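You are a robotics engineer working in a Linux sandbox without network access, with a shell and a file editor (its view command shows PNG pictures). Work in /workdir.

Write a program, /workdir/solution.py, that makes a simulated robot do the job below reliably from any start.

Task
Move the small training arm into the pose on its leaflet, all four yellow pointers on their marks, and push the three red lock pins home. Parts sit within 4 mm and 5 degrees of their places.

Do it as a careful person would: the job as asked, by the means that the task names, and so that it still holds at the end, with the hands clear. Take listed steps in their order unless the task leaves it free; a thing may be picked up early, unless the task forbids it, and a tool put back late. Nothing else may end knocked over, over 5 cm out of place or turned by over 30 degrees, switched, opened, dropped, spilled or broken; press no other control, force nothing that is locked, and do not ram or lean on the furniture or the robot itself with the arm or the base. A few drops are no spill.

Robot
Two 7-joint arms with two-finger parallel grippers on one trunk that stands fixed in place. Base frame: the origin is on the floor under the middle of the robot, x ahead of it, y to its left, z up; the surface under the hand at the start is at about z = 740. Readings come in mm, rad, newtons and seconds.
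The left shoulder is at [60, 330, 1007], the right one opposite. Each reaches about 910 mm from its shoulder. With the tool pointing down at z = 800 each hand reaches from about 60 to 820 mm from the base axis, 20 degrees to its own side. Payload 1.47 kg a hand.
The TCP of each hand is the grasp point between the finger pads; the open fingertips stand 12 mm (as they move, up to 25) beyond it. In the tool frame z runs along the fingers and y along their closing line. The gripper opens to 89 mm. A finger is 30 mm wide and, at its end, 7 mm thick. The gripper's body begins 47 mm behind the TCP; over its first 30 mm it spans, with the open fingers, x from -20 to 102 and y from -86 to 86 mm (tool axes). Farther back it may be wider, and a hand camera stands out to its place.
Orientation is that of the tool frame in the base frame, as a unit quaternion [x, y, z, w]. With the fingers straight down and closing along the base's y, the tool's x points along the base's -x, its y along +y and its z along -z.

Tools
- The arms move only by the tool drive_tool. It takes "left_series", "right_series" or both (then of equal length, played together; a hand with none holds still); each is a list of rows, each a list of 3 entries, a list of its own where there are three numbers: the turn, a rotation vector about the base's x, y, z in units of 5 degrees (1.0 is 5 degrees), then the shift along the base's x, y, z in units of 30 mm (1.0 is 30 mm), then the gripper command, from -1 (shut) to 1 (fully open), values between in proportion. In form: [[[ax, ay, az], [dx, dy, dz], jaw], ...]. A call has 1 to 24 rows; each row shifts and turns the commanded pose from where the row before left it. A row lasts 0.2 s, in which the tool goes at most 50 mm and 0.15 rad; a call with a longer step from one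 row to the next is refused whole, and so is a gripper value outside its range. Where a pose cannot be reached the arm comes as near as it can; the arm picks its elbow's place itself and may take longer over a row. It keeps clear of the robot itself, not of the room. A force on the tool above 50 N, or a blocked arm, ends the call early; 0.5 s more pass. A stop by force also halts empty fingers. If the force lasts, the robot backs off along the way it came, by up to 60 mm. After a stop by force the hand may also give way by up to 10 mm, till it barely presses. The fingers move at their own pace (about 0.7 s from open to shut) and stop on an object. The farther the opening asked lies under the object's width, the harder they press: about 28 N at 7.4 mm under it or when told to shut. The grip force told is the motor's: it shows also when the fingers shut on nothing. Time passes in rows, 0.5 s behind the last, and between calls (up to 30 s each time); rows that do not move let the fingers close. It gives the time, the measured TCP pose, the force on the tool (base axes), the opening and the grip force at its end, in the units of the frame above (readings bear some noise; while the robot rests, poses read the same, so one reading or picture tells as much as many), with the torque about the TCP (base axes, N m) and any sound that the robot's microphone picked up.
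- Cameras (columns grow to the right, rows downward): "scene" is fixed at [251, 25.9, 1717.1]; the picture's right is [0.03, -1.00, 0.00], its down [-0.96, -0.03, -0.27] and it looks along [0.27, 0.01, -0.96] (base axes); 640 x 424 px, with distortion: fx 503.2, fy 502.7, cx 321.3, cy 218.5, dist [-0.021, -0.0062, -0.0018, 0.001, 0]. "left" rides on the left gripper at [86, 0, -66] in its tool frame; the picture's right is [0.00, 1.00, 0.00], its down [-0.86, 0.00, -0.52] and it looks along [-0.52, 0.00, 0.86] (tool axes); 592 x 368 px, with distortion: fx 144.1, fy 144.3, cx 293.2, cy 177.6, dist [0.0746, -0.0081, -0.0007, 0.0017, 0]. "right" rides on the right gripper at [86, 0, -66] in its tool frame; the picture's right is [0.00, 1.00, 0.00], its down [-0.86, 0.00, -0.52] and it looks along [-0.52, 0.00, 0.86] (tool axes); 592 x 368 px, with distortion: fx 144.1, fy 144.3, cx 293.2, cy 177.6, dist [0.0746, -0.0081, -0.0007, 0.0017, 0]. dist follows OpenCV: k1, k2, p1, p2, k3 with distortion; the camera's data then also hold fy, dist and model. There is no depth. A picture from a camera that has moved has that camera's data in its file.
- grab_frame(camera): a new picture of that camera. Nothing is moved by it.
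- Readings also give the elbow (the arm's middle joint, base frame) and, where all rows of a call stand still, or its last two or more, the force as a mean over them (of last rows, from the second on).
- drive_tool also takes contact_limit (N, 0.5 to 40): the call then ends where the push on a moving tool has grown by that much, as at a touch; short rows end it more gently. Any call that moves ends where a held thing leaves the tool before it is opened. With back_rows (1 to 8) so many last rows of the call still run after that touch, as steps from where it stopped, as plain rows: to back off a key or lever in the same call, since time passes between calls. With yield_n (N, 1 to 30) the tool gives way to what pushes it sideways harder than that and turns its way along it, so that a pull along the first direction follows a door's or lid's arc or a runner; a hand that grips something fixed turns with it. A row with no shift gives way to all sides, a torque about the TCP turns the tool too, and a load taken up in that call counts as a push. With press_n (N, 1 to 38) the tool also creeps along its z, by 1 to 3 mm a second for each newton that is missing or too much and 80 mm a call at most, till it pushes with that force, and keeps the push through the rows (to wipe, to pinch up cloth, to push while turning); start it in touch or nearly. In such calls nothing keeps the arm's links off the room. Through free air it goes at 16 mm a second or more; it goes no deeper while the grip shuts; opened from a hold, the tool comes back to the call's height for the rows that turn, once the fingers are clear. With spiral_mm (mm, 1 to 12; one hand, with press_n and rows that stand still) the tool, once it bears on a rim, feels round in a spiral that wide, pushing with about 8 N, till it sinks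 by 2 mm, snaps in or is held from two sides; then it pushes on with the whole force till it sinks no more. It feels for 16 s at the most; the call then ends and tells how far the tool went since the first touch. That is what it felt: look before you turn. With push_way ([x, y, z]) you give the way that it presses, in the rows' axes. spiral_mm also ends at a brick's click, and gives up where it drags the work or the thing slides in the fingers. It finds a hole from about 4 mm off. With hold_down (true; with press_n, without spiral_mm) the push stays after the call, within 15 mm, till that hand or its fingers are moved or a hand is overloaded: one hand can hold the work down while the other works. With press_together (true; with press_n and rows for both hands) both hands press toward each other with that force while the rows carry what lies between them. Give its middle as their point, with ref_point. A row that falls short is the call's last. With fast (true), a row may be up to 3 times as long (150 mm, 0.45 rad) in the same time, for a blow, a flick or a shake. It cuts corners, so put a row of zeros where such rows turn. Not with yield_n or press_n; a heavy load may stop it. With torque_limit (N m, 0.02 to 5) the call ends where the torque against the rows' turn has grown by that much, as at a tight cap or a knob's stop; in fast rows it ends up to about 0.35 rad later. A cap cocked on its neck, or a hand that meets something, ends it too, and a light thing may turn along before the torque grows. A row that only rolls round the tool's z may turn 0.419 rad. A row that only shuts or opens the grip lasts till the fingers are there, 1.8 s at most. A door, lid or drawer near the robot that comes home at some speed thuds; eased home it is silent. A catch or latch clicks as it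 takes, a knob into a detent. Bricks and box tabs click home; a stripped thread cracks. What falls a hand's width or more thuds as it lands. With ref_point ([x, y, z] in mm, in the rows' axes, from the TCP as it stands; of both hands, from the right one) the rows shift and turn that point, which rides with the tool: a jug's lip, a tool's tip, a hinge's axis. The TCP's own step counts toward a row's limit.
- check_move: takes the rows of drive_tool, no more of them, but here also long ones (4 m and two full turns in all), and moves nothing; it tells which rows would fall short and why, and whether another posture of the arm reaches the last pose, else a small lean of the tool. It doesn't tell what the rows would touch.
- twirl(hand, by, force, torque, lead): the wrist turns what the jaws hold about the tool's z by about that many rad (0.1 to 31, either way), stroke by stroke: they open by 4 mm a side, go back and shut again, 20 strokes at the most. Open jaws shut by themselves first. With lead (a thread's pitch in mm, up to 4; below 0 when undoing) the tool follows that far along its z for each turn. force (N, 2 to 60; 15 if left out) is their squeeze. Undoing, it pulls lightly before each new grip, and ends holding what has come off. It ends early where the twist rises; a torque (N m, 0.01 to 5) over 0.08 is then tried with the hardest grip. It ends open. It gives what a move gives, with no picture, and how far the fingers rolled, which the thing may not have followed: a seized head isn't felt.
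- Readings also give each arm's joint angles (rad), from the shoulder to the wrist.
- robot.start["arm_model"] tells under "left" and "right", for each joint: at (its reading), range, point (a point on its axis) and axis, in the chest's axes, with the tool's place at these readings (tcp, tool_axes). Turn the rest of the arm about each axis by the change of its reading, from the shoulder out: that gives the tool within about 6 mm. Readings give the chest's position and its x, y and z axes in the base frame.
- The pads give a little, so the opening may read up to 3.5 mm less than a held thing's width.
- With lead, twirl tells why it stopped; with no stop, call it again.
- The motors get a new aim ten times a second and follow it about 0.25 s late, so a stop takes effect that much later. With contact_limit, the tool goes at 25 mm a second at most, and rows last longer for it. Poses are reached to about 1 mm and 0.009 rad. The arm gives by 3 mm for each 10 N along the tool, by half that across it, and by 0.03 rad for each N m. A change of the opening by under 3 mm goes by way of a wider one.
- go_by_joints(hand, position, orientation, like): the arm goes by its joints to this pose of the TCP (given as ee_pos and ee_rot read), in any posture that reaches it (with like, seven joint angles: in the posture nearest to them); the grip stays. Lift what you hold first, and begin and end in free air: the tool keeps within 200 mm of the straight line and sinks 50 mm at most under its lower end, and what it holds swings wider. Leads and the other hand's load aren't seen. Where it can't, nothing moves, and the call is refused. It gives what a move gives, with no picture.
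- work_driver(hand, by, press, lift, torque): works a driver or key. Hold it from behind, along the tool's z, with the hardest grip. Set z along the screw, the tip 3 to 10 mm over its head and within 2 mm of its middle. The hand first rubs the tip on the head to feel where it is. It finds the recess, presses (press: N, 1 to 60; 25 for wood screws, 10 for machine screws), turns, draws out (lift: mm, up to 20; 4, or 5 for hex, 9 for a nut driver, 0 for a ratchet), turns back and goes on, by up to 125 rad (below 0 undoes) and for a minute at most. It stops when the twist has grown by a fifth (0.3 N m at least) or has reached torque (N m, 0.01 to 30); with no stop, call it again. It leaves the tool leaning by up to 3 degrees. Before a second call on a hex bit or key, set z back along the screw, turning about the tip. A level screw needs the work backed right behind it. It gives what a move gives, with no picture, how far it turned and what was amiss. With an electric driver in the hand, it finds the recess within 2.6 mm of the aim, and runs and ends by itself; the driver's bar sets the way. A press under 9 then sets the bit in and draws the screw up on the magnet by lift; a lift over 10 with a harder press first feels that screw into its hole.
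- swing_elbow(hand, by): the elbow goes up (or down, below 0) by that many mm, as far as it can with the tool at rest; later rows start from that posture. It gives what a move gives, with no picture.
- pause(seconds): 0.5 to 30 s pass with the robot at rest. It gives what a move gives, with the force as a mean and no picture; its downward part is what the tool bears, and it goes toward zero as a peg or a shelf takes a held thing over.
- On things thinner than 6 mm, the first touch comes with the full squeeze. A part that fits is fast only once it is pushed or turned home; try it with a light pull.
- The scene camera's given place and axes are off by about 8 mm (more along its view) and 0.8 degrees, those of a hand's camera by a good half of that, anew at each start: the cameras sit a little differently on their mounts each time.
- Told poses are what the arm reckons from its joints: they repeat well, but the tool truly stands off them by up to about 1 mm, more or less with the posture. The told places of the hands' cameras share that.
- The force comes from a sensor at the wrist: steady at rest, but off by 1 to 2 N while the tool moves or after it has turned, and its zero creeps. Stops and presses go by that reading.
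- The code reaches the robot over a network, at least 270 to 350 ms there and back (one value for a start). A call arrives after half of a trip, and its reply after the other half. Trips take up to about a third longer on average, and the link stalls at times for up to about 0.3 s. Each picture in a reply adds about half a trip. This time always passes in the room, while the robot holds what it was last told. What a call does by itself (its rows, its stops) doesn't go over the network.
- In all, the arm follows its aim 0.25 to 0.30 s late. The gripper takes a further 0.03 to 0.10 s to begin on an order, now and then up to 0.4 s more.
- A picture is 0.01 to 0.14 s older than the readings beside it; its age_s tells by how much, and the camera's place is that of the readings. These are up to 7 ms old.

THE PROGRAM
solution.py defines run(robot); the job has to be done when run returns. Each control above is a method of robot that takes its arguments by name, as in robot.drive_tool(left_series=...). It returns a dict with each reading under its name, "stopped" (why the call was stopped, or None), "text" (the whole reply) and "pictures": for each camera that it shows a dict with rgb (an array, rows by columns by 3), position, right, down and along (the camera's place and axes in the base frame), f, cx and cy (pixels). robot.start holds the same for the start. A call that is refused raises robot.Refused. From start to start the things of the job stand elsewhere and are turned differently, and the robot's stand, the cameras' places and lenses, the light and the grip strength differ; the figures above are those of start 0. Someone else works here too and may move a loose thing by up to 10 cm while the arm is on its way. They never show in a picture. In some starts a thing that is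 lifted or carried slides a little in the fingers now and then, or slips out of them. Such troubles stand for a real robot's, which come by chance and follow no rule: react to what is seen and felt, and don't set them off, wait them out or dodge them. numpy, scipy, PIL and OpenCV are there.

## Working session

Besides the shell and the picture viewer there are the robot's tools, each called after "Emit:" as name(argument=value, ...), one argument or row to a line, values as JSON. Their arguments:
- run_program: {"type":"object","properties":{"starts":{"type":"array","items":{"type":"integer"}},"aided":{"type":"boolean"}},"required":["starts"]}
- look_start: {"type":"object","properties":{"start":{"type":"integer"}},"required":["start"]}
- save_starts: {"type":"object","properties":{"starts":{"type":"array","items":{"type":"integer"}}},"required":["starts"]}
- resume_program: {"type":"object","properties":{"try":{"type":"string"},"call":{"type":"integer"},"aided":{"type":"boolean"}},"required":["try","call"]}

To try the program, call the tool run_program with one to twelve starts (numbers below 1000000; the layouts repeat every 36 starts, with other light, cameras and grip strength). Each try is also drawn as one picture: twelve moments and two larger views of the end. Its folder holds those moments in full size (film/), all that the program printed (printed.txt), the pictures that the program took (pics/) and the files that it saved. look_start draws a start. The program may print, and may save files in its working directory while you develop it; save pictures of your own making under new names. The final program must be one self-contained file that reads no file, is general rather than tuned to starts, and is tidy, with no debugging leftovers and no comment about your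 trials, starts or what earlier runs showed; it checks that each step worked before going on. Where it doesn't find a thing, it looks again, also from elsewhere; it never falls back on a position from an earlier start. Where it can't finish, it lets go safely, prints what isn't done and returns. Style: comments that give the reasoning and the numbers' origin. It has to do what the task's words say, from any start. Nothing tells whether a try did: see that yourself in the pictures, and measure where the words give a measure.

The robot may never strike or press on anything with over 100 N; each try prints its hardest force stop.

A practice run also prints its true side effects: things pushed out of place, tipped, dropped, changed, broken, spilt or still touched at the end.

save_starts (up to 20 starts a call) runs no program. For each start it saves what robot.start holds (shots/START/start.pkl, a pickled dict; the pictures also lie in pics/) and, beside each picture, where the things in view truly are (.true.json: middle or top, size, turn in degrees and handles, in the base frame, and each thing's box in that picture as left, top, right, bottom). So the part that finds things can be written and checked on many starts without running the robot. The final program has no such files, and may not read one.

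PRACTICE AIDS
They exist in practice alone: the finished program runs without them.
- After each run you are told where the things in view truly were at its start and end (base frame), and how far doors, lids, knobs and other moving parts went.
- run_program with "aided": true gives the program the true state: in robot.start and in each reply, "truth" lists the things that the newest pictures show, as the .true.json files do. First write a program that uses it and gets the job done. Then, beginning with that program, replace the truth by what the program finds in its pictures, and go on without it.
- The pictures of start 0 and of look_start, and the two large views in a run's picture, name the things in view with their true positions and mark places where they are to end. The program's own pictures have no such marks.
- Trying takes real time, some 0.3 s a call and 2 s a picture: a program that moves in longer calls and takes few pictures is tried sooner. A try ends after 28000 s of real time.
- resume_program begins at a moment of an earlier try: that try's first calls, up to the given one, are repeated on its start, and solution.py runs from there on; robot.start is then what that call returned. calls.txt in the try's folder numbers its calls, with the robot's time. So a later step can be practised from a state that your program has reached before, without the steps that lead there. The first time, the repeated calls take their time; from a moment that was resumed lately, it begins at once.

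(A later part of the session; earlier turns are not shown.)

```bash
cd /workdir && ls && ls dev | head -80 && cat build.sh && cat src/e_job.py
```

```text
__pycache__
build.sh
dev
pics
runs
shots
solution.py
src
start0
tab.py
ba0.py
c0.npy
cam.py
e1.py
e2.py
e3.py
e4.py
e5.py
e6.py
e7.py
e8.py
ed.py
fz.py
geo.npy
geo.py
hack.py
ikfit.py
kin.py
lg.py
mont.py
o1.py
o2.py
push.py
qq.py
rp.py
sim.py
sm.py
t1.py
t10.py
t11.py
t12.py
t13.py
t14.py
t15.py
t16.py
t17.py
t18.py
t19.py
t2.py
t20.py
t21.py
t22.py
t23.py
t24.py
t25.py
t26.py
t27.py
t28.py
t29.py
t3.py
t30.py
t31.py
t32.py
t33.py
t34.py
t35.py
t4.py
t5.py
t6.py
t7.py
t8.py
t9.py
tr.py
v.py
wrap.py
xlib.py
#!/bin/sh
cd /workdir; cat src/a_geom.py src/b_model.py src/c_vision.py src/c2_find.py src/d_robot.py src/e_job.py > solution.py
if [ "$1" = final ]; then sed -i '/^ *note(/d' solution.py; else cat dev/wrap.py >> solution.py; fi
python -m py_compile solution.py
# ---------------------------------------------------------------- grips and viewpoints

def low_grip(lean):
    """The tool over the origin with its fingers' lowest corners at z = 0, leaning toward -x.

    The camera is on the side of -x, and the fingers, 30 mm wide, close along y.
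    """
    return shift(z=15 * abs(np.sin(np.radians(lean)))) @ turn(y=180 - lean) @ shift(z=-fingertip(0))


def front_grip(along, depth, lean, roll):
    """The tool in a link's frame, coming from the scales' side and closing across the link."""
    return shift(along, 0, depth) @ turn(y=lean) @ turn(z=roll) @ shift(z=-fingertip(0))


def tool_turn(azimuth, dip, roll):
    """The fingers point this way; at a roll of 0 the camera is on top."""
    return pose_from([0, 0, 0], heading(azimuth, dip), heading(azimuth, dip - 90)) @ turn(z=roll)


# For each joint: the link that is held to turn it, the opening to come with, and the grips, best
# first. Each link is held where no drum is in the way, so that only its own joint is loaded.
HOLDS = [
    (TURNTABLE, 42, [shift(69, 0, DIAL_HEIGHT + 2) @ turn(z=spin) @ low_grip(lean)
                     for spin, lean in ((180, 15), (180, 25), (0, -25), (0, -35))]),
    (UPPER_ARM, 45, [front_grip(53, -7, lean, roll) for lean in (-30, -20) for roll in (0, 180)]),
    (FOREARM, 45, [front_grip(58, 0, lean, roll) for lean in (25, 10) for roll in (180, 0)]),
    (CLAW, 45, [front_grip(43, 6, lean, roll) for lean in (0, -15, 15) for roll in (180, 0)]),
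]
# The three joints that bear weight sink by a tenth of a degree a minute, so they are set high.
SETTINGS = ON_MARKS + [0.0, 0.4, 0.3, 0.4]
# A pin's tapered tip takes up 1 mm at its bush with ease: 0.7 degrees on the dial, 2 at the drums.
# The marks themselves reach 2 degrees to each side on the dial and 4 on the drums.
TOLERANCES = np.array([0.7, 1.4, 1.4, 1.6])

FINGER_ROOM = 8.0                   # to each side of a pin that is to be picked up
PIN_OPENING = 2 * (HEAD_RADIUS + FINGER_ROOM)
PAD_GIVE = 3.5                      # how far the opening may be off a held width, from the task
# At this lean the gripper's body stays behind the head's front, and the pads still hold its length.
INSERTING_LEAN = 15
STAND_OFF = -60.0                   # the depth from which a pin goes straight at its bush
TIP_INSIDE = 6 - SHANK_LENGTH       # a pin that is felt this deep does not rest on the bush's rim
# How the hand may be rolled about each pin: away from the links that stand over it.
ROLLS = {"turntable": (0, -25, 25, -45, 45),
         "shoulder": (45, 60, 30, 75),
         "elbow": (60, 80, 45, 100)}


def pin_grip(lean, spin=0):
    """The tool in the frame of a lying pin, with the fingers down on the table.

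    They close across the head, or at a spin of 90 degrees either way on the pin's two ends.
    """
    middle = (SHANK_LENGTH - HEAD_LENGTH) / 2 if spin % 180 else -HEAD_LENGTH / 2
    # Leaning fingers reach the pin's axis only near their low corners, so these go to its middle.
    ahead = np.sign(lean) * np.interp(abs(lean), [15, 30, 45], [0, 8, 11])
    return shift(middle, 0, -HEAD_RADIUS) @ turn(z=spin) @ shift(ahead) @ low_grip(lean)


def pin_span(grip):
    return HEAD_LENGTH + SHANK_LENGTH if abs(grip[0, 1]) > 0.5 else 2 * HEAD_RADIUS


INSERTING_GRIP = pin_grip(INSERTING_LEAN)
# Grips for bringing a pin out into the open: steep ones, lengthwise ones, and flat ones that reach
# under the training arm.
CARRYING_GRIPS = [[pin_grip(lean, spin) for lean in leans for spin in spins] for leans, spins in (
    ((0, -15, 20, -30), (0, 180)), ((0, -20, 20), (90, -90)),
    ((30, 35, -40, -45, -50, -55), (0, 180)), ((30, -35, -45, -50, -55), (90, -90)))]


def way_down(pose):
    """The way to a pose at the table: along the fingers, which keeps it low, then straight down."""
    return [shift(z=30) @ pose @ shift(z=-45), shift(z=25) @ pose, pose]


def alike(a, b, mm, degrees):
    way, spin = step_between(a, b)
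    return np.linalg.norm(way) < mm and np.linalg.norm(spin) < degrees


# ---------------------------------------------------------------- the job

class Job:
    # High, near the robot and out to the side, where a hand is in nobody's way and sees the bench.
    RESTS = {"left": shift(370, 480, 1060) @ tool_turn(-20, 70, 180),
             "right": shift(390, -380, 1060) @ tool_turn(20, 70, 180)}
    WAYS_OUT = [(-100, 0, 60), (-100, 0, 0), (0, 0, 100), (-60, 80, 30), (-60, -80, 30)]

    def __init__(self, robot):
        self.robot = robot
        readings = dict(robot.start)
        self.left, self.right = Hand(robot, "left", readings), Hand(robot, "right", readings)
        self.fixtures = []
        self.arm = None
        self.overview = []          # the latest views of the mat
        self.out_of_reach = []      # the heads of the pins for which no grip was found
        self.failed_grips = []      # the tool's poses at which picking failed, since it last worked
        self.aims = {}              # by joint, the angle to which it was last carried
        self.caught = set()         # the pins that were felt to go home

    # ---- getting about

    def other(self, hand):
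        return self.left if hand is self.right else self.right

    def obstacles(self, hand, floor, before_link=CLAW + 1):
        table = Solid(np.eye(4), (-500, 2000), (-2000, 2000), (0, TABLE + floor))
        arm = self.arm.solids(before_link) if self.arm else []
        return [table, *self.fixtures, *self.other(hand).as_solids(), *arm]

    def best_plan(self, hand, works, opening, moving=CLAW + 1, **options):
        """The number of the work that the hand can do most easily and the way to it, or None."""
        # The table counts as higher for the loose things on it: pins, leads, the kits' parts.
        on_way, at_work = self.obstacles(hand, 30), self.obstacles(hand, 15, moving)
        plans = [hand.plan(work, on_way, at_work, opening, **options) for work in works]
        best = np.argmin([cost + 0.3 * i for i, (cost, _) in enumerate(plans)])
        return (best, plans[best][1]) if plans[best][1] else None

    def reach(self, hand, works, opening=None, moving=CLAW + 1):
        """Goes to the first pose of one of the works. Gives its number, or None if none is open."""
        task = hand, works, hand.opening if opening is None else opening, moving
        for _ in range(4):
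            plan = self.best_plan(*task)
            if not plan and self.best_plan(*task, posture=hand.unwound[1]):
                self.rest(hand)
                hand.unwind(self.obstacles(hand, 30))
                plan = self.best_plan(*task)
            if not plan:
                return None
            hand.opening = task[2]
            if hand.follow(*plan[1]):
                return plan[0]
        return None

    def rest(self, hand):
        """Takes a hand to its rest. Out of a corner it first backs off by any clear way."""
        pose = self.RESTS[hand.side]
        rolled = [[pose @ turn(z=roll)] for roll in (0, 90, -90, 180)]
        for _ in range(8):
            if np.linalg.norm(hand.aim[:3, 3] - pose[:3, 3]) < 10:
                return
            plan = (self.best_plan(hand, rolled, hand.opening)
                    or self.best_plan(hand, rolled, hand.opening, air=15))
            if not plan and not hand.unwind(self.obstacles(hand, 30)):
                outs = [shift(*way) @ hand.aim for way in self.WAYS_OUT] + [hand.aim @ shift(z=-60)]
                plan = self.best_plan(hand, [[out] for out in outs], hand.opening, air=10)
            if plan:
                hand.follow(*plan[1])
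        raise Trouble(f"the {hand.side} hand has no clear way back")

    def look_at(self, hand, target, distance, directions):
        """A view of a point, from the easiest of these (azimuth, dip) directions; or None."""
        # The point is put 20 degrees off the camera's axis, where the fingers do not hide it.
        aimed = np.linalg.inv(shift(*place(hand.camera @ turn(x=20), [0, 0, distance])))
        works = [[shift(*target) @ tool_turn(*direction, roll) @ aimed]
                 for direction in directions for roll in (130, -130, 45, -45)]
        for first in range(0, len(works), 4):
            if self.reach(hand, works[first:first + 4]) is not None:
                return hand.look()
        return None

    # ---- finding the training arm

    def survey(self):
        """Trues up both hand cameras, then finds the training arm and what stands round it."""
        mounts, seen = {}, {}
        for hand in (self.left, self.right):
            seen[hand] = [View(self.robot.start["pictures"][hand.side], hand)]
            self.rest(hand)
            hand.unwound = hand.aim, hand.posture()
            seen[hand].append(hand.look())
            hand.gains = hand.gains * balance_colours(seen[hand])
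            mounts[hand] = find_mount(seen[hand])
            hand.mount = mounts[hand].numbers
        views = seen[self.right]
        left_views = [view.mount(self.left.mount) for view in seen[self.left]]
        # Lookouts high over the near half of the table; more of them only if the arm is not found.
        for y in (-120, -300, 40, -450):
            if self.reach(self.right, [[shift(470, y, 1060) @ tool_turn(0, 70, roll)]
                                       for roll in (150, -150, 110, -110)]) is None:
                continue
            views.append(self.right.look())
            try:
                self.arm = TrainingArm(views, mounts[self.right])
                break
            except Trouble:
                continue
        else:
            raise Trouble("the training arm was not found")
        self.right.mount = self.arm.mount
        self.fixtures = find_fixtures(views + left_views, self.arm.stand)

    def measure(self):
        """Reads all four joints from close views of the dial, the two drums and the wrist."""
        arm = self.arm
        facing = arm.stand[3] + arm.angles[0] / 2
        sights = [(BASE, [60, 0, DIAL_HEIGHT], 170, [(35, 60), (20, 45)]),
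                  (UPPER_ARM, [80, 0, -20], 190, [(facing + 15, 35), (facing + 25, 50)]),
                  (CLAW, [0, 0, -12], 170, [(facing + 25, 30), (facing + 40, 40)])]
        views = [self.look_with([self.right], place(arm.frame(link), spot), distance, directions)
                 for link, spot, distance, directions in sights]
        views = [view for view in views if view]
        if not views or not (arm.update(views) or arm.read_afresh(views)):
            raise Trouble("the training arm's joints could not be read")
        self.right.mount = arm.mount
        depths = {name: seated_depth(views, arm.seat(name)) for name in SEATS}
        arm.depths = {name: depth for name, depth in depths.items() if depth is not None}

    # ---- posing it

    def turn_joint(self, joint, goal):
        """Grips a link and carries it along its arc until its joint is at the goal."""
        hand, arm = self.right, self.arm
        link, opening, grips = HOLDS[joint]
        away = shift(z=-45)

        def arc(grip, start, end):
            angles = np.linspace(start, end, int(abs(end - start) / 6) + 2)
            return [arm.frame(link, joint, angle) @ grip for angle in angles]

        arcs = [arc(grip, arm.angles[joint], goal) for grip in grips]
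        chosen = self.reach(hand, [[a[0] @ away, *a, a[-1] @ away] for a in arcs], opening, link)
        if chosen is None:
            raise Trouble(f"the {JOINT_NAMES[joint]} is out of reach")
        arm.update([hand.look()])
        poses = arc(grips[chosen], arm.angles[joint], goal)
        try:
            hand.travel(poses[0] @ away, poses[0], contact_limit=6)
            if not 17 < hand.grip(10) < 27:         # the links are 20 to 24 mm wide
                raise Trouble(f"the grip for the {JOINT_NAMES[joint]} missed")
            stopped = hand.move(*poses[1:], mm=6, degrees=4)
            # The joint's friction holds the hand back by a mm or two: aim that much farther.
            lag = local(poses[-1], hand.pose()[:3, 3])[1]
            if stopped or abs(lag) > 6:
                raise Trouble(f"the {JOINT_NAMES[joint]} does not turn freely")
            hand.move(poses[-1] @ shift(y=-lag), mm=1)
            arm.turned(joint, goal)
        finally:
            hand.grip(opening)
            hand.move(hand.aim @ away)
        arm.update([hand.look()])

    def joints_off(self):
        """The joints whose pointers are off their marks. One with a pin in it is never turned."""
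        off = np.abs(self.arm.angles - SETTINGS) > TOLERANCES
        locked = self.caught.union(self.arm.depths)
        return [joint for joint in np.flatnonzero(off) if JOINT_NAMES[joint] not in locked]

    def pose_arm(self):
        self.out_of_reach = []
        for joint in self.joints_off():
            # The pads' give leaves a link about half a degree short, so the aim lies that much
            # past the mark, and as much farther each time that it has missed.
            toward = np.sign(SETTINGS[joint] - self.arm.angles[joint])
            aim = self.aims.get(joint, SETTINGS[joint]) + 0.5 * toward
            self.turn_joint(joint, aim)
            self.aims[joint] = aim

    # ---- fetching a pin

    def find_pin(self, wanted=lambda middle: True, lookouts=None):
        """The frame of a loose pin, or None. Looks over the mat from more and more sides."""
        x, y = self.arm.stand[:2]
        sights = [(self.right, (x - 90, y + 220), 380, [(10, 65), (35, 55)]),
                  (self.left, (x - 30, y + 280), 350, [(-30, 60), (-10, 50)]),
                  (self.right, (x - 60, y - 60), 330, [(30, 65), (10, 50)]),
                  (self.right, (x - 250, y + 150), 330, [(20, 85), (30, 70)]),
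                  (self.left, (x + 30, y + 130), 260, [(-70, 45), (-50, 45)]),
                  (self.right, (x + 60, y - 100), 280, [(30, 50), (45, 40)])]
        self.overview = []
        for hand, spot, distance, directions in sights[:lookouts]:
            view = self.look_with([hand], [*spot, TABLE], distance, directions)
            if not view:
                continue
            self.overview.append(view)
            middles = [middle for middle, _ in loose_heads(view, self.arm)
                       if on_bench(view, middle) and wanted(middle)
                       and distance_to(self.out_of_reach, middle) > 12]
            for middle in sorted(middles, key=lambda middle: middle[1]):
                # Only a close view tells at which end of the head the thin shank is.
                for sides in ([(20, 80), (30, 60), (0, 50)], [(-40, 60), (60, 55), (-70, 40)]):
                    close = self.look_with([self.right, self.left], middle, 185, sides)
                    pin, plain = study_pin(close, self.arm, middle) if close else (None, False)
                    note('close', middle, close and close.side, plain)
                    if plain:
                        return pin
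        return None

    def look_with(self, hands, *sight):
        for hand in hands:
            self.rest(self.other(hand))
            view = self.look_at(hand, *sight)
            if view:
                return view
        return None

    def fitted(self, pin, grip):
        """The grip, nudged if need be so that the hand has room, and how far aside it comes down.

        The fingers push the pin to their middle as they shut, so they may come down to one side.
        """
        span = pin_span(grip)
        balls = np.vstack([finger_balls(span + 2 * FINGER_ROOM), HAND_BALLS])
        needed = balls[:, 3] + np.where(np.arange(len(balls)) < 8, 1, 4)
        solids = self.fixtures + self.arm.solids()
        may_slide = span < HEAD_LENGTH and grip is not INSERTING_GRIP
        for along, aside in grid((0, -7, 7) if may_slide else [0], (0, -4.5, 4.5)):
            poses = way_down(pin @ shift(along) @ grip @ shift(y=aside))
            if (distance_to(solids, [place(pose, balls[:, :3]) for pose in poses]) > needed).all():
                return shift(along) @ grip, shift(y=aside)
        return None

    def seen_again(self, hand, pin):
        """The pin as the hand sees it now. It may have rolled, or someone may have moved it."""
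        seen, plain = study_pin(hand.look(), self.arm, place(pin, [-HEAD_LENGTH / 2, 0, 0]))
        if seen is not None and not plain and seen[:3, 0] @ pin[:3, 0] < 0:
            seen = seen @ shift(-HEAD_LENGTH) @ turn(z=180)
        note('seen', None if seen is None else (local(pin, seen[:3, 3]), step_between(pin, seen)[1][2].round(1)), plain)
        if seen is None or not alike(seen, pin, 10, 15):
            raise Trouble("the pin is no longer where it was")
        return seen

    def take_hold(self, hand, pin, grip, aside):
        """Comes down over a pin, looking at it on the way, and shuts the fingers on it."""
        span, opening = pin_span(grip), hand.opening
        for height in (25, 14):
            pin = self.seen_again(hand, pin)
            hand.travel(shift(z=height) @ pin @ grip @ aside, contact_limit=6)
        # The fingers feel for the table, since only 8 mm of them can reach past the pin's axis.
        down = pin @ grip @ aside @ shift(z=fingertip(0) - fingertip(opening))
        hand.move(shift(z=-5) @ down, mm=2, contact_limit=3)
        touch = hand.pose()[2, 3]
        note('touch', touch - down[2, 3])
        if touch > down[2, 3] + 5:
            raise Trouble("the fingers came down on something")
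        hand.move(hand.aim @ shift(z=fingertip(opening) - fingertip(span)))
        if abs(hand.grip(0) - span) > PAD_GIVE:
            raise Trouble("the fingers missed the pin")
        hand.hold, hand.taken_from = shift(z=hand.pose()[2, 3] - touch) @ grip, pin

    def pick(self, hand, pin, grips):
        """Picks a pin up with one of these grips. Gives False if none of them is in reach."""
        span = pin_span(grips[0])
        opening = span + 2 * FINGER_ROOM
        fits = [fit for fit in (self.fitted(pin, grip) for grip in grips)
                if fit and not any(alike(pin @ fit[0], pose, 8, 10) for pose in self.failed_grips)]
        if not fits:
            return False
        self.rest(self.other(hand))
        chosen = self.reach(hand, [way_down(pin @ grip @ aside) for grip, aside in fits], opening)
        if chosen is None:
            return False
        (grip, aside), above = fits[chosen], hand.aim
        note('grip', hand.side, span, np.degrees(np.arccos(-grip[2, 2])), hand.aim[:3, 3], aside[1, 3])
        try:
            self.take_hold(hand, pin, grip, aside)
            self.failed_grips = []
        finally:
            if hand.hold is None:
                self.failed_grips.append(pin @ grip)
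                hand.grip(opening)
            hand.travel(shift(z=max(0, TABLE + 25 - hand.aim[2, 3])) @ hand.aim, above, mm=15)
        if hand.width() < span - PAD_GIVE:
            raise Trouble("the pin slipped out of the fingers")
        return True

    def lay_down(self, hand):
        """Lays the held pin on free mat, in easy reach of the right hand. Gives its frame."""
        grip = hand.hold
        opening = pin_span(grip) + 2 * FINGER_ROOM
        spots = grid((450, 390, 510), (-60, 10, -130, 80, -200, 150), [TABLE])
        around = spots[:, None] + np.vstack([radius * ring(24) for radius in (8, 20, 32, 44, 56)])
        views = [*self.overview, self.other(hand).look()]
        free = (summed(views, around, mat) > 0.5).mean(1) > 0.98
        places = [[lying_pin(spot + HEAD_RADIUS * UP, yaw) for yaw in (90, 50, 120, 0, -60)]
                  for spot in spots[free]]
        for pins in [*places, [hand.taken_from]]:   # failing all of those, back where it lay
            chosen = self.reach(hand, [way_down(pin @ grip) for pin in pins])
            if chosen is not None:
                above, near, down = way_down(pins[chosen] @ grip)
                hand.travel(near)
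                hand.move(shift(z=-5) @ down, mm=3, contact_limit=3)
                hand.move(shift(z=1) @ hand.aim)
                hand.let_go(opening)
                hand.travel(near, above)
                return pins[chosen]
        raise Trouble("there is no free place for the pin")

    def bring_out(self, pin):
        """Takes a pin out into the open with either hand. Gives its new frame, or None."""
        # Far to the left the right arm would have to stretch out low over the training arm.
        hands = (self.left, self.right) if pin[1, 3] > 120 else (self.right, self.left)
        for grips, hand in itertools.product(CARRYING_GRIPS, hands):
            if self.pick(hand, pin, grips):
                return self.lay_down(hand)
        self.out_of_reach.append(pin_head(pin))
        return None

    def clear_ground(self):
        """Brings out the pins that the posed arm would stand over or in front of."""
        def wanted(middle):
            return middle[0] > self.arm.stand[0] - 110      # the hand camera stands out that far

        for _ in SEATS:
            pin = self.find_pin(wanted, lookouts=2)
            if pin is None:
                break
            self.bring_out(pin)

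    def fetch_pin(self):
        """Ends with a pin in the right hand, its tip pointing away from the camera."""
        pin = self.find_pin()
        if pin is None:
            self.out_of_reach = []
            raise Trouble("no loose pin is in sight and within reach")
        if not self.pick(self.right, pin, [INSERTING_GRIP]):
            pin = self.bring_out(pin)
            if pin is None or not self.pick(self.right, pin, [INSERTING_GRIP]):
                raise Trouble("a pin lies out of reach")

    # ---- pushing it home

    def line_up(self, name, grip):
        """Brings the right hand before a bush. Gives the tool's pose for each depth of the pin."""
        def poses(roll):
            return lambda depth: self.arm.seat(name) @ turn(x=roll) @ shift(depth) @ grip

        ways = [poses(roll) for roll in ROLLS[name]]
        chosen = self.reach(self.right, [[at(STAND_OFF), at(0)] for at in ways])
        if chosen is None:
            raise Trouble(f"the {name}'s bush is out of reach")
        self.right.heard_snap = False
        return ways[chosen]

    def felt_depth(self, name, grip):
        return local(self.arm.seat(name), (self.right.pose() @ np.linalg.inv(grip))[:3, 3])[0]

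    def press(self, name):
        """Pushes the gripped pin straight on until its catch is heard."""
        hand = self.right
        start, way = hand.pose(), self.arm.seat(name)[:3, 0]
        # The catch takes at about 10 N. The arm gives 5 mm for each 10 N, so the aim lies deep.
        for force in (12, 18, 26):
            if not hand.heard_snap:
                hand.move(shift(*30 * way) @ start, mm=1.5, contact_limit=force)
                note('pushed', force, _where(self, name))
        if hand.heard_snap:
            self.caught.add(name)
        # Under the load the hand strays aside and takes the link along: it comes back to its line.
        gone = step_between(start, hand.pose())[0] @ way
        hand.move(shift(*gone * way) @ start, mm=1)

    def insert(self, name):
        """Guides the held pin into a bush and pushes it home."""
        hand, arm, grip = self.right, self.arm, self.right.hold
        at = self.line_up(name, grip)
        if hand.width() < HEAD_RADIUS:
            raise Trouble("the pin slipped out of the fingers")
        view = hand.look()
        note('held', *_held(view, grip))
        arm.update([view], hiders=[pin_head(view.tool @ np.linalg.inv(grip))])
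        try:
            hand.travel(at(-SHANK_LENGTH - 8), contact_limit=5)
            hand.move(at(-8), mm=2, contact_limit=5)
            note('in', _where(self, name))
            if self.felt_depth(name, grip) < TIP_INSIDE:
                way = arm.seat(name)[:3, 0].tolist()
                hand.drive([hand.aim] * 2, press_n=8, spiral_mm=5, push_way=way)
                note('spiral', _where(self, name))
            if self.felt_depth(name, grip) > TIP_INSIDE:
                self.press(name)
            if name not in self.caught and self.felt_depth(name, grip) < -6:
                raise Trouble(f"the {name}'s pin did not go in")
            hand.let_go(PIN_OPENING)
            arm.depths[name] = 0.0
        finally:
            hand.move(at(STAND_OFF), mm=10)

    def push_home(self, name):
        """Grips a pin that stands in its bush anew, and pushes it as far as it goes."""
        hand = self.right
        hand.grip(PIN_OPENING)
        at = self.line_up(name, INSERTING_GRIP)
        try:
            hand.travel(at(min(self.arm.depths[name], 0)), contact_limit=5)
            if abs(hand.grip(0) - 2 * HEAD_RADIUS) > PAD_GIVE:
                raise Trouble(f"the fingers missed the {name}'s pin")
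            self.press(name)
            note('push_home', hand.heard_snap)
            self.caught.add(name)
        finally:
            hand.grip(PIN_OPENING)
            hand.move(at(STAND_OFF), mm=10)

    def pins_out(self):
        """The pins not both felt to catch and seen home, which the camera tells to about 2 mm."""
        return [name for name in SEATS
                if name not in self.caught or self.arm.depths.get(name, -np.inf) < -3]

    # ---- the whole

    def step(self):
        """Looks how things stand and does what is next. Gives True when nothing is left to do."""
        self.empty_hands()
        if not self.arm:
            self.survey()
        self.measure()
        if not self.aims:
            self.clear_ground()
        if self.joints_off():
            self.pose_arm()
        elif not self.pins_out():
            return True
        elif self.pins_out()[0] in self.arm.depths:
            self.push_home(self.pins_out()[0])
        else:
            self.fetch_pin()
            self.insert(self.pins_out()[0])
        return False

    def empty_hands(self):
        for hand in (self.left, self.right):
            if hand.hold is not None and hand.grip(0) > 3:
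                self.lay_down(hand)
            hand.hold = None

    def undone(self):
        if not self.arm:
            return ["the training arm was not found"]
        return ([f"the {JOINT_NAMES[joint]} is off its mark" for joint in self.joints_off()]
                + [f"the {name}'s pin is not home" for name in self.pins_out()])


def run(robot):
    def attempt(action, *arguments):
        try:
            return action(*arguments)
        except (Trouble, robot.Refused) as trouble:
            print("Setback:", trouble)
            return None

    job = Job(robot)
    for _ in range(24):             # it takes 5 steps when all goes well
        if attempt(job.step):
            break
    attempt(job.empty_hands)
    for hand in (job.left, job.right):
        attempt(job.rest, hand)
    print("Not done: " + "; ".join(job.undone()) if job.undone() else "Done.")
```

```bash
cd /workdir && cat src/d_robot.py
```

```text
# ---------------------------------------------------------------- the robot's arms

FULL_OPENING = 89.0                 # from the task

# Balls (x, y, z, radius; tool frame) that cover the hand's outline as a camera sees it from the
# side: gripper body, flange with its knob, last link, the box on the back, the camera's stalk.
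HAND_BALLS = np.array([
    (0, 27, -72, 27), (0, -27, -72, 27), (0, 0, -72, 27), (0, 18, -105, 34), (0, -18, -105, 34),
    (0, 0, -140, 46), (0, 0, -177, 43), (0, -45, -166, 14), (0, 0, -215, 43), (0, 0, -255, 45),
    (-44, 0, -94, 21), (-44, 0, -110, 21), (60, 0, -110, 12), (94, 0, -84, 25)], float)
# The same for the forearm: how far back from the wrist, how far to the side, and the radius.
FOREARM_BALLS = [(0, -30, 50), (0, 15, 45), (0, 65, 50), (55, 65, 40), (105, 35, 45), (150, 0, 55),
                 (215, 0, 55), (280, 0, 60)]


def finger_balls(opening):
    """Balls round the fingers' ends (the first eight), their knuckles and their levers."""
    side, tip = opening / 2, fingertip(opening)
    ends = [(x, s * (side + out), tip - back, r) for out, back, r in ((3.5, 6, 6), (6, 22, 8))
            for x in (-9, 9) for s in (-1, 1)]
    levers = [(0, s * (side + out), tip - back, r)
              for out, back, r in ((10, 48, 16), (41, 75, 13)) for s in (-1, 1)]
    return np.array(ends + levers, float)


def rotations(axis, angles):
    cross = np.cross(np.eye(3), axis)
    angles = angles[:, None, None]
    return np.eye(3) + np.sin(angles) * cross + (1 - np.cos(angles)) * (cross @ cross)


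class Limb:
    """Kinematics of one robot arm, for many postures (rows of 7 angles in rad) at once."""

    def __init__(self, start, side):
        model = start["arm_model"][side]
        axes = np.array(start["chest axes"])
        chest = pose_from(start["chest position"], axes[2], axes[0])
        tool_axes = np.array(model["tool_axes"])
        self.known_at = np.array(model["at"])
        self.low, self.high = np.array(model["range"]).T
        self.points = place(chest, model["point"])
        self.axes = unit(model["axis"]) @ chest[:3, :3].T
        self.tool = chest @ pose_from(model["tcp"], tool_axes[2], tool_axes[0])
        # The rolling joints of the two arms count opposite ways.
        self.sense = np.where(np.arange(7) % 2, 1.0, np.sign(self.axes[0, 2]))

    def forward(self, q):
        """The tool's poses, and a point on each joint's axis with that axis."""
        count = len(q)
        spin, way = np.tile(np.eye(3), (count, 1, 1)), np.zeros((count, 3))
        points, axes = np.empty((2, count, 7, 3))
        for j in range(7):
            points[:, j] = spin @ self.points[j] + way
            axes[:, j] = spin @ self.axes[j]
            spin = spin @ rotations(self.axes[j], q[:, j] - self.known_at[j])
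            way = points[:, j] - spin @ self.points[j]
        poses = np.tile(np.eye(4), (count, 1, 1))
        poses[:, :3, :3], poses[:, :3, 3] = spin, way
        return poses @ self.tool, points, axes

    def slopes(self, q):
        """The tool's poses, and how each joint shifts and turns the tool; 300 mm count as 1 rad."""
        poses, points, axes = self.forward(q)
        shifts = np.cross(axes, poses[:, None, :3, 3] - points) / 300
        return poses, np.concatenate([shifts, axes], 2)

    def toward(self, q, goals, rounds):
        """Postures for the goals by the least joint motion, which is how drive_tool picks them.

        Also gives what is left of the way, in mm.
        """
        for done in range(rounds + 1):
            poses, slopes = self.slopes(q)
            spin = Rotation.from_matrix(goals[:, :3, :3] @ poses[:, :3, :3].transpose(0, 2, 1))
            error = np.hstack([(goals[:, :3, 3] - poses[:, :3, 3]) / 300, spin.as_rotvec()])
            if done == rounds:
                return q, 300 * np.linalg.norm(error, axis=1)
            square = slopes.transpose(0, 2, 1) @ slopes + 1e-3 * np.eye(6)
            change = (slopes @ np.linalg.solve(square, error[..., None]))[..., 0]
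            change /= np.maximum(1, np.abs(change).max(1, keepdims=True) / 0.4)
            q = np.clip(q + change, self.low, self.high)

    def agility(self, q):
        """How well the joints move the tool in its hardest direction: 0 where two line up."""
        slopes = self.slopes(q.reshape(-1, 7))[1]
        return np.linalg.svd(slopes, compute_uv=False)[:, -1].reshape(q.shape[:-1])

    def seeds(self, goal):
        """Rough postures for a goal: the elbow up, the wrist straight or rolled either way."""
        wrist = place(goal, [0, 0, -247]) - self.points[0]
        bearing = np.arctan2(wrist[1], wrist[0])
        wrists = [(0, 0.6, 0), (0, 0.6, 2), (0, 0.6, -2), (2, 1, -2), (-2, 1, 2)]
        return np.array([(bearing, 0.3, 0, 2.0, *w) for w in wrists]) * self.sense

    def slack(self, q):
        """How far (rad) the postures are from a joint's end, a stretched or a folded elbow."""
        ends = np.minimum(q - self.low, self.high - q).min(-1)
        # The arm is straight at 0.4 rad of the elbow; past 3.0 the wrist meets the shoulder.
        return np.minimum(ends, np.minimum(q[..., 3] - 0.5, 3.0 - q[..., 3]))

    def balls(self, q, opening):
        """Middles and radii of balls that cover the fingers, the hand and the arm."""
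        poses, points, axes = self.forward(q)
        hand = np.vstack([finger_balls(opening), HAND_BALLS])
        middles = hand[:, :3] @ poses[:, :3, :3].transpose(0, 2, 1) + poses[:, None, :3, 3]
        elbow, wrist = points[:, 3], points[:, 5]
        # The forearm ends in a neck that curves round the wrist, on the outer side of each arm.
        back, neck = -self.sense[0] * axes[:, 4], -self.sense[0] * axes[:, 5]
        last_link = poses[:, :3, 3] - 235 * poses[:, :3, 2]
        arm = [((wrist + last_link) / 2, 48),
               *[(wrist + along * back + aside * neck, r) for along, aside, r in FOREARM_BALLS],
               (elbow, 95)]
        middles = np.concatenate([middles, np.stack([m for m, _ in arm], 1)], 1)
        return middles, np.concatenate([hand[:, 3], [r for _, r in arm]])


class Hand:
    """One arm with its gripper: plans its ways, drives it and keeps its readings."""

    WAY_STEPS = 30                  # poses at which a way through free air is checked
    # A way may bow upward, toward the robot or to a side, to pass round things.
    BOWS = np.array([(0, 0, 0), (0, 0, 70), (-70, 0, 40), (-110, 0, 130), (0, 0, 180),
                     (-60, 130, 80), (-60, -130, 80)], float)

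    def __init__(self, robot, side, readings):
        self.robot, self.side, self.readings = robot, side, readings
        self.limb = Limb(robot.start, side)
        self.aim = self.pose()      # rows count from the commanded pose, not the measured one
        self.unwound = self.aim, self.posture()     # a pose and a posture with no joint wound up
        self.opening = FULL_OPENING
        self.hold = None            # while it holds a pin, the tool's pose in the pin's frame
        self.taken_from = None      # and that pin's frame where it lay
        self.heard_snap = False     # whether a catch was heard to take during its moves
        self.mount, self.gains = np.zeros(6), np.ones(3)
        self.camera = np.linalg.inv(self.aim) @ camera_pose(robot.start["pictures"][side])

    def reading(self, name):
        return np.array(self.readings[f"{self.side}_{name}"])

    def pose(self):
        pose = shift(*self.reading("ee_pos"))
        pose[:3, :3] = Rotation.from_quat(self.reading("ee_rot")).as_matrix()
        return pose

    def width(self):
        return float(self.reading("gripper_width"))

    def posture(self):
        return self.reading("joint angles")

    def as_solids(self):
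        middles, radii = self.limb.balls(self.posture()[None], self.opening)
        return [Solid(shift(*m), AXIS, AXIS, (-r - 30, r + 30), r + 30)
                for m, r in zip(middles[0], radii) if r > 15]

    def look(self):
        picture = self.robot.grab_frame(camera=self.side)["pictures"][self.side]
        return View(picture, self).mount(self.mount)

    def drive(self, poses, **options):
        """One row for each pose. Gives why the robot stopped or what was amiss, or None."""
        jaw = 2 * self.opening / FULL_OPENING - 1
        for first in range(0, len(poses), 24):
            rows = []
            for pose in poses[first:first + 24]:
                way, spin = step_between(self.aim, pose)
                rows.append([(spin / 5).tolist(), (way / 30).tolist(), jaw])
                self.aim = pose
            reply = self.robot.drive_tool(**{f"{self.side}_series": rows}, **options)
            self.readings.update(reply)
            self.heard_snap |= "snap" in (reply.get("heard") or "")
            amiss = [words for words in ("out of reach", "leant on") if words in reply["text"]]
            # After a stop, a press or a row that fell short, rows count from where the tool is.
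            if reply["stopped"] or "press_n" in options or "out of reach" in amiss:
                self.aim = self.pose()
            if reply["stopped"] or amiss:
                return (reply["stopped"] or amiss[0]).split(";")[0]
        return None

    def move(self, *poses, mm=40.0, degrees=7.5, **options):
        """Straight from pose to pose, in rows of at most so many mm and degrees."""
        fine, lengths = [self.aim], [0.0]
        for pose in poses:
            way, spin = step_between(fine[-1], pose)
            length = max(np.linalg.norm(way) / mm, np.linalg.norm(spin) / degrees, 1e-6)
            count = int(np.ceil(10 * length))
            fine += blend(fine[-1], pose, np.arange(1, count + 1) / count)
            lengths += [length / count] * count
        covered = np.cumsum(lengths)
        marks = np.linspace(0, covered[-1], int(np.ceil(covered[-1])) + 1)[1:]
        return self.drive([fine[np.abs(covered - mark).argmin()] for mark in marks], **options)

    def grip(self, opening):
        """Sets the fingers and gives the opening that they reach."""
        self.opening = opening
        self.drive([self.aim])
        return self.width()

    def let_go(self, opening):
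        self.hold = None
        self.grip(opening)

    def travel(self, *poses, **options):
        """A move through free air, which has to arrive."""
        stopped = self.move(*poses, **options)
        way, spin = step_between(self.pose(), poses[-1])
        if stopped or np.linalg.norm(way) > 6 or np.linalg.norm(spin) > 3:
            raise Trouble(f"the {self.side} hand did not arrive: {stopped or 'it fell short'}")

    def follow(self, way, postures):
        """Drives a planned way. Ends early, with False, where the arm is not bent as rehearsed.

        That comes about where two joints nearly line up, so such a way is driven in short pieces.
        """
        piece = 5 if self.limb.agility(postures).min() < 0.08 else len(way)
        for first in range(0, len(way), piece):
            self.travel(*way[first:first + piece])
            if np.abs(self.posture() - postures[first + piece - 1]).max() > 0.2:
                return False
        return True

    def unwind(self, solids):
        """Goes by the joints into the unwound posture. Gives False if that swing is not free."""
        pose, posture = self.unwound
        swing = np.linspace(self.posture(), posture, self.WAY_STEPS)
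        if self.clearance(swing, solids, self.opening).min() < 30:
            return False
        try:
            self.readings.update(self.robot.go_by_joints(
                hand=self.side, position=pose[:3, 3].tolist(), like=posture.tolist(),
                orientation=Rotation.from_matrix(pose[:3, :3]).as_quat().tolist()))
        except self.robot.Refused:
            return False
        self.aim = self.pose()
        return True

    def clearance(self, q, solids, opening, first_ball=0):
        """The least gap between the solids and the arm, for postures q[..., 7]."""
        middles, radii = self.limb.balls(q.reshape(-1, 7), opening)
        gaps = distance_to(solids, middles[:, first_ball:]) - radii[first_ball:]
        # The arm's own column, 130 mm thick, counts for all but the balls at the elbow.
        column = Solid(shift(*self.limb.points[0]), AXIS, AXIS, (-270, 60), 75)
        own = column.distance(middles[:, :-3]) - radii[:-3]
        return np.minimum(gaps.min(1), own.min(1)).reshape(q.shape[:-1])

    def rehearse(self, q, paths):
        """The postures along paths[n, step] from q[n], and the least slack on each path."""
        postures, slack = [], np.full(len(q), np.inf)
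        # An arm that starts near an end may stay as near to it while it gets away.
        credit = np.maximum(0, 0.25 - self.limb.slack(q))
        for step in range(paths.shape[1]):
            before = q
            q, miss = self.limb.toward(q, paths[:, step], 2)
            smooth = (miss < 3) & (np.abs(q - before).max(1) < 0.6)
            slack = np.minimum(slack, np.where(smooth, self.limb.slack(q) + credit, -1))
            credit = credit * 0.8
            postures.append(q)
        return np.stack(postures, 1), slack

    def ways_to(self, goal, q, start):
        """Ways to try: straight, or as the joints would go to each posture that fits the goal."""
        seeds = np.vstack([q, self.limb.seeds(goal)])
        ends, miss = self.limb.toward(seeds, np.tile(goal, (len(seeds), 1, 1)), 16)
        # Half a circle's two coordinates: a bowed way leaves and arrives along its bow.
        angles = np.linspace(0, np.pi, self.WAY_STEPS + 1)[1:, None]
        parts, swell = (1 - np.cos(angles)) / 2, np.sin(angles)
        ways, taken = [], []
        for end in ends[miss < 1]:
            if all(np.abs(end - other).max() > 0.7 for other in taken):
                taken.append(end)
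                ways.append(self.limb.forward(q + parts * (end - q))[0])
        if not ways:
            return np.empty((0, self.WAY_STEPS, 4, 4))
        ways = np.array(ways + [blend(start, goal, parts)])
        ways[:, -1] = goal
        bowed = np.repeat(ways[None], len(self.BOWS), 0)
        bowed[..., :3, 3] += self.BOWS[:, None, None] * swell
        return bowed.reshape(-1, self.WAY_STEPS, 4, 4)

    def plan(self, work, solids, work_solids, opening, posture=None, air=30):
        """A clear way to work[0] after which the arm can go through all the poses of work.

        It starts where the arm is, or in another posture. During the work the fingers' ends may
        touch things; the rest of the arm keeps off work_solids. Gives a cost, which is endless
        where there is no way, and the way's poses and postures.
        """
        q = self.posture() if posture is None else posture
        start = self.limb.forward(q[None])[0][0]
        ways = self.ways_to(work[0], q, start)
        if not len(ways):
            return np.inf, None
        steps = [pose for a, b in zip(work, work[1:]) for pose in blend(a, b, (0.5, 1))] or work
        paths = np.concatenate([ways, np.tile(steps, (len(ways), 1, 1, 1))], 1)
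        postures, slack = self.rehearse(np.tile(q, (len(ways), 1)), paths)
        # Short ways are best, with the joints far from their ends and from lining up, that leave
        # the elbow high and do not swing the hand far over the shoulders.
        costs = (np.abs(np.diff(postures, axis=1)).max(2).sum(1)
                 + 15 * np.maximum(0, 0.55 - slack)
                 + 15 * np.maximum(0, 0.11 - self.limb.agility(postures)).sum(1)
                 - self.limb.forward(postures[:, -1])[1][:, 3, 2] / 60
                 + np.maximum(0, ways[:, :, 2, 3].max(1) - 1150) / 30)
        if self.hold is not None:   # a pin that falls from high up rolls far
            costs += ways[:, :, 2, 3].mean(1) / 25
        gap_now = self.clearance(q, solids, opening)
        for i in np.argsort(costs):
            if slack[i] < 0.15:
                continue
            room = self.clearance(postures[i, self.WAY_STEPS:], work_solids, opening, 8).min()
            if room < 4:
                continue
            gaps = self.clearance(postures[i, :self.WAY_STEPS], solids, opening)
            # 30 mm of air leave room for a held pin's shank. Near the way's ends less will do.
            gone, to_go = (np.linalg.norm((ways[i] - end)[:, :3, 3], axis=1)
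                           for end in (start, work[0]))
            needed = np.minimum(air, np.minimum(gap_now + gone / 8, gaps[-1] + to_go / 8) - 3)
            if gaps[-1] > 8 and (gaps >= needed).all():
                cost = costs[i] + 0.15 * max(0, 25 - room)
                return cost, (ways[i], postures[i, :self.WAY_STEPS])
        return np.inf, None
```

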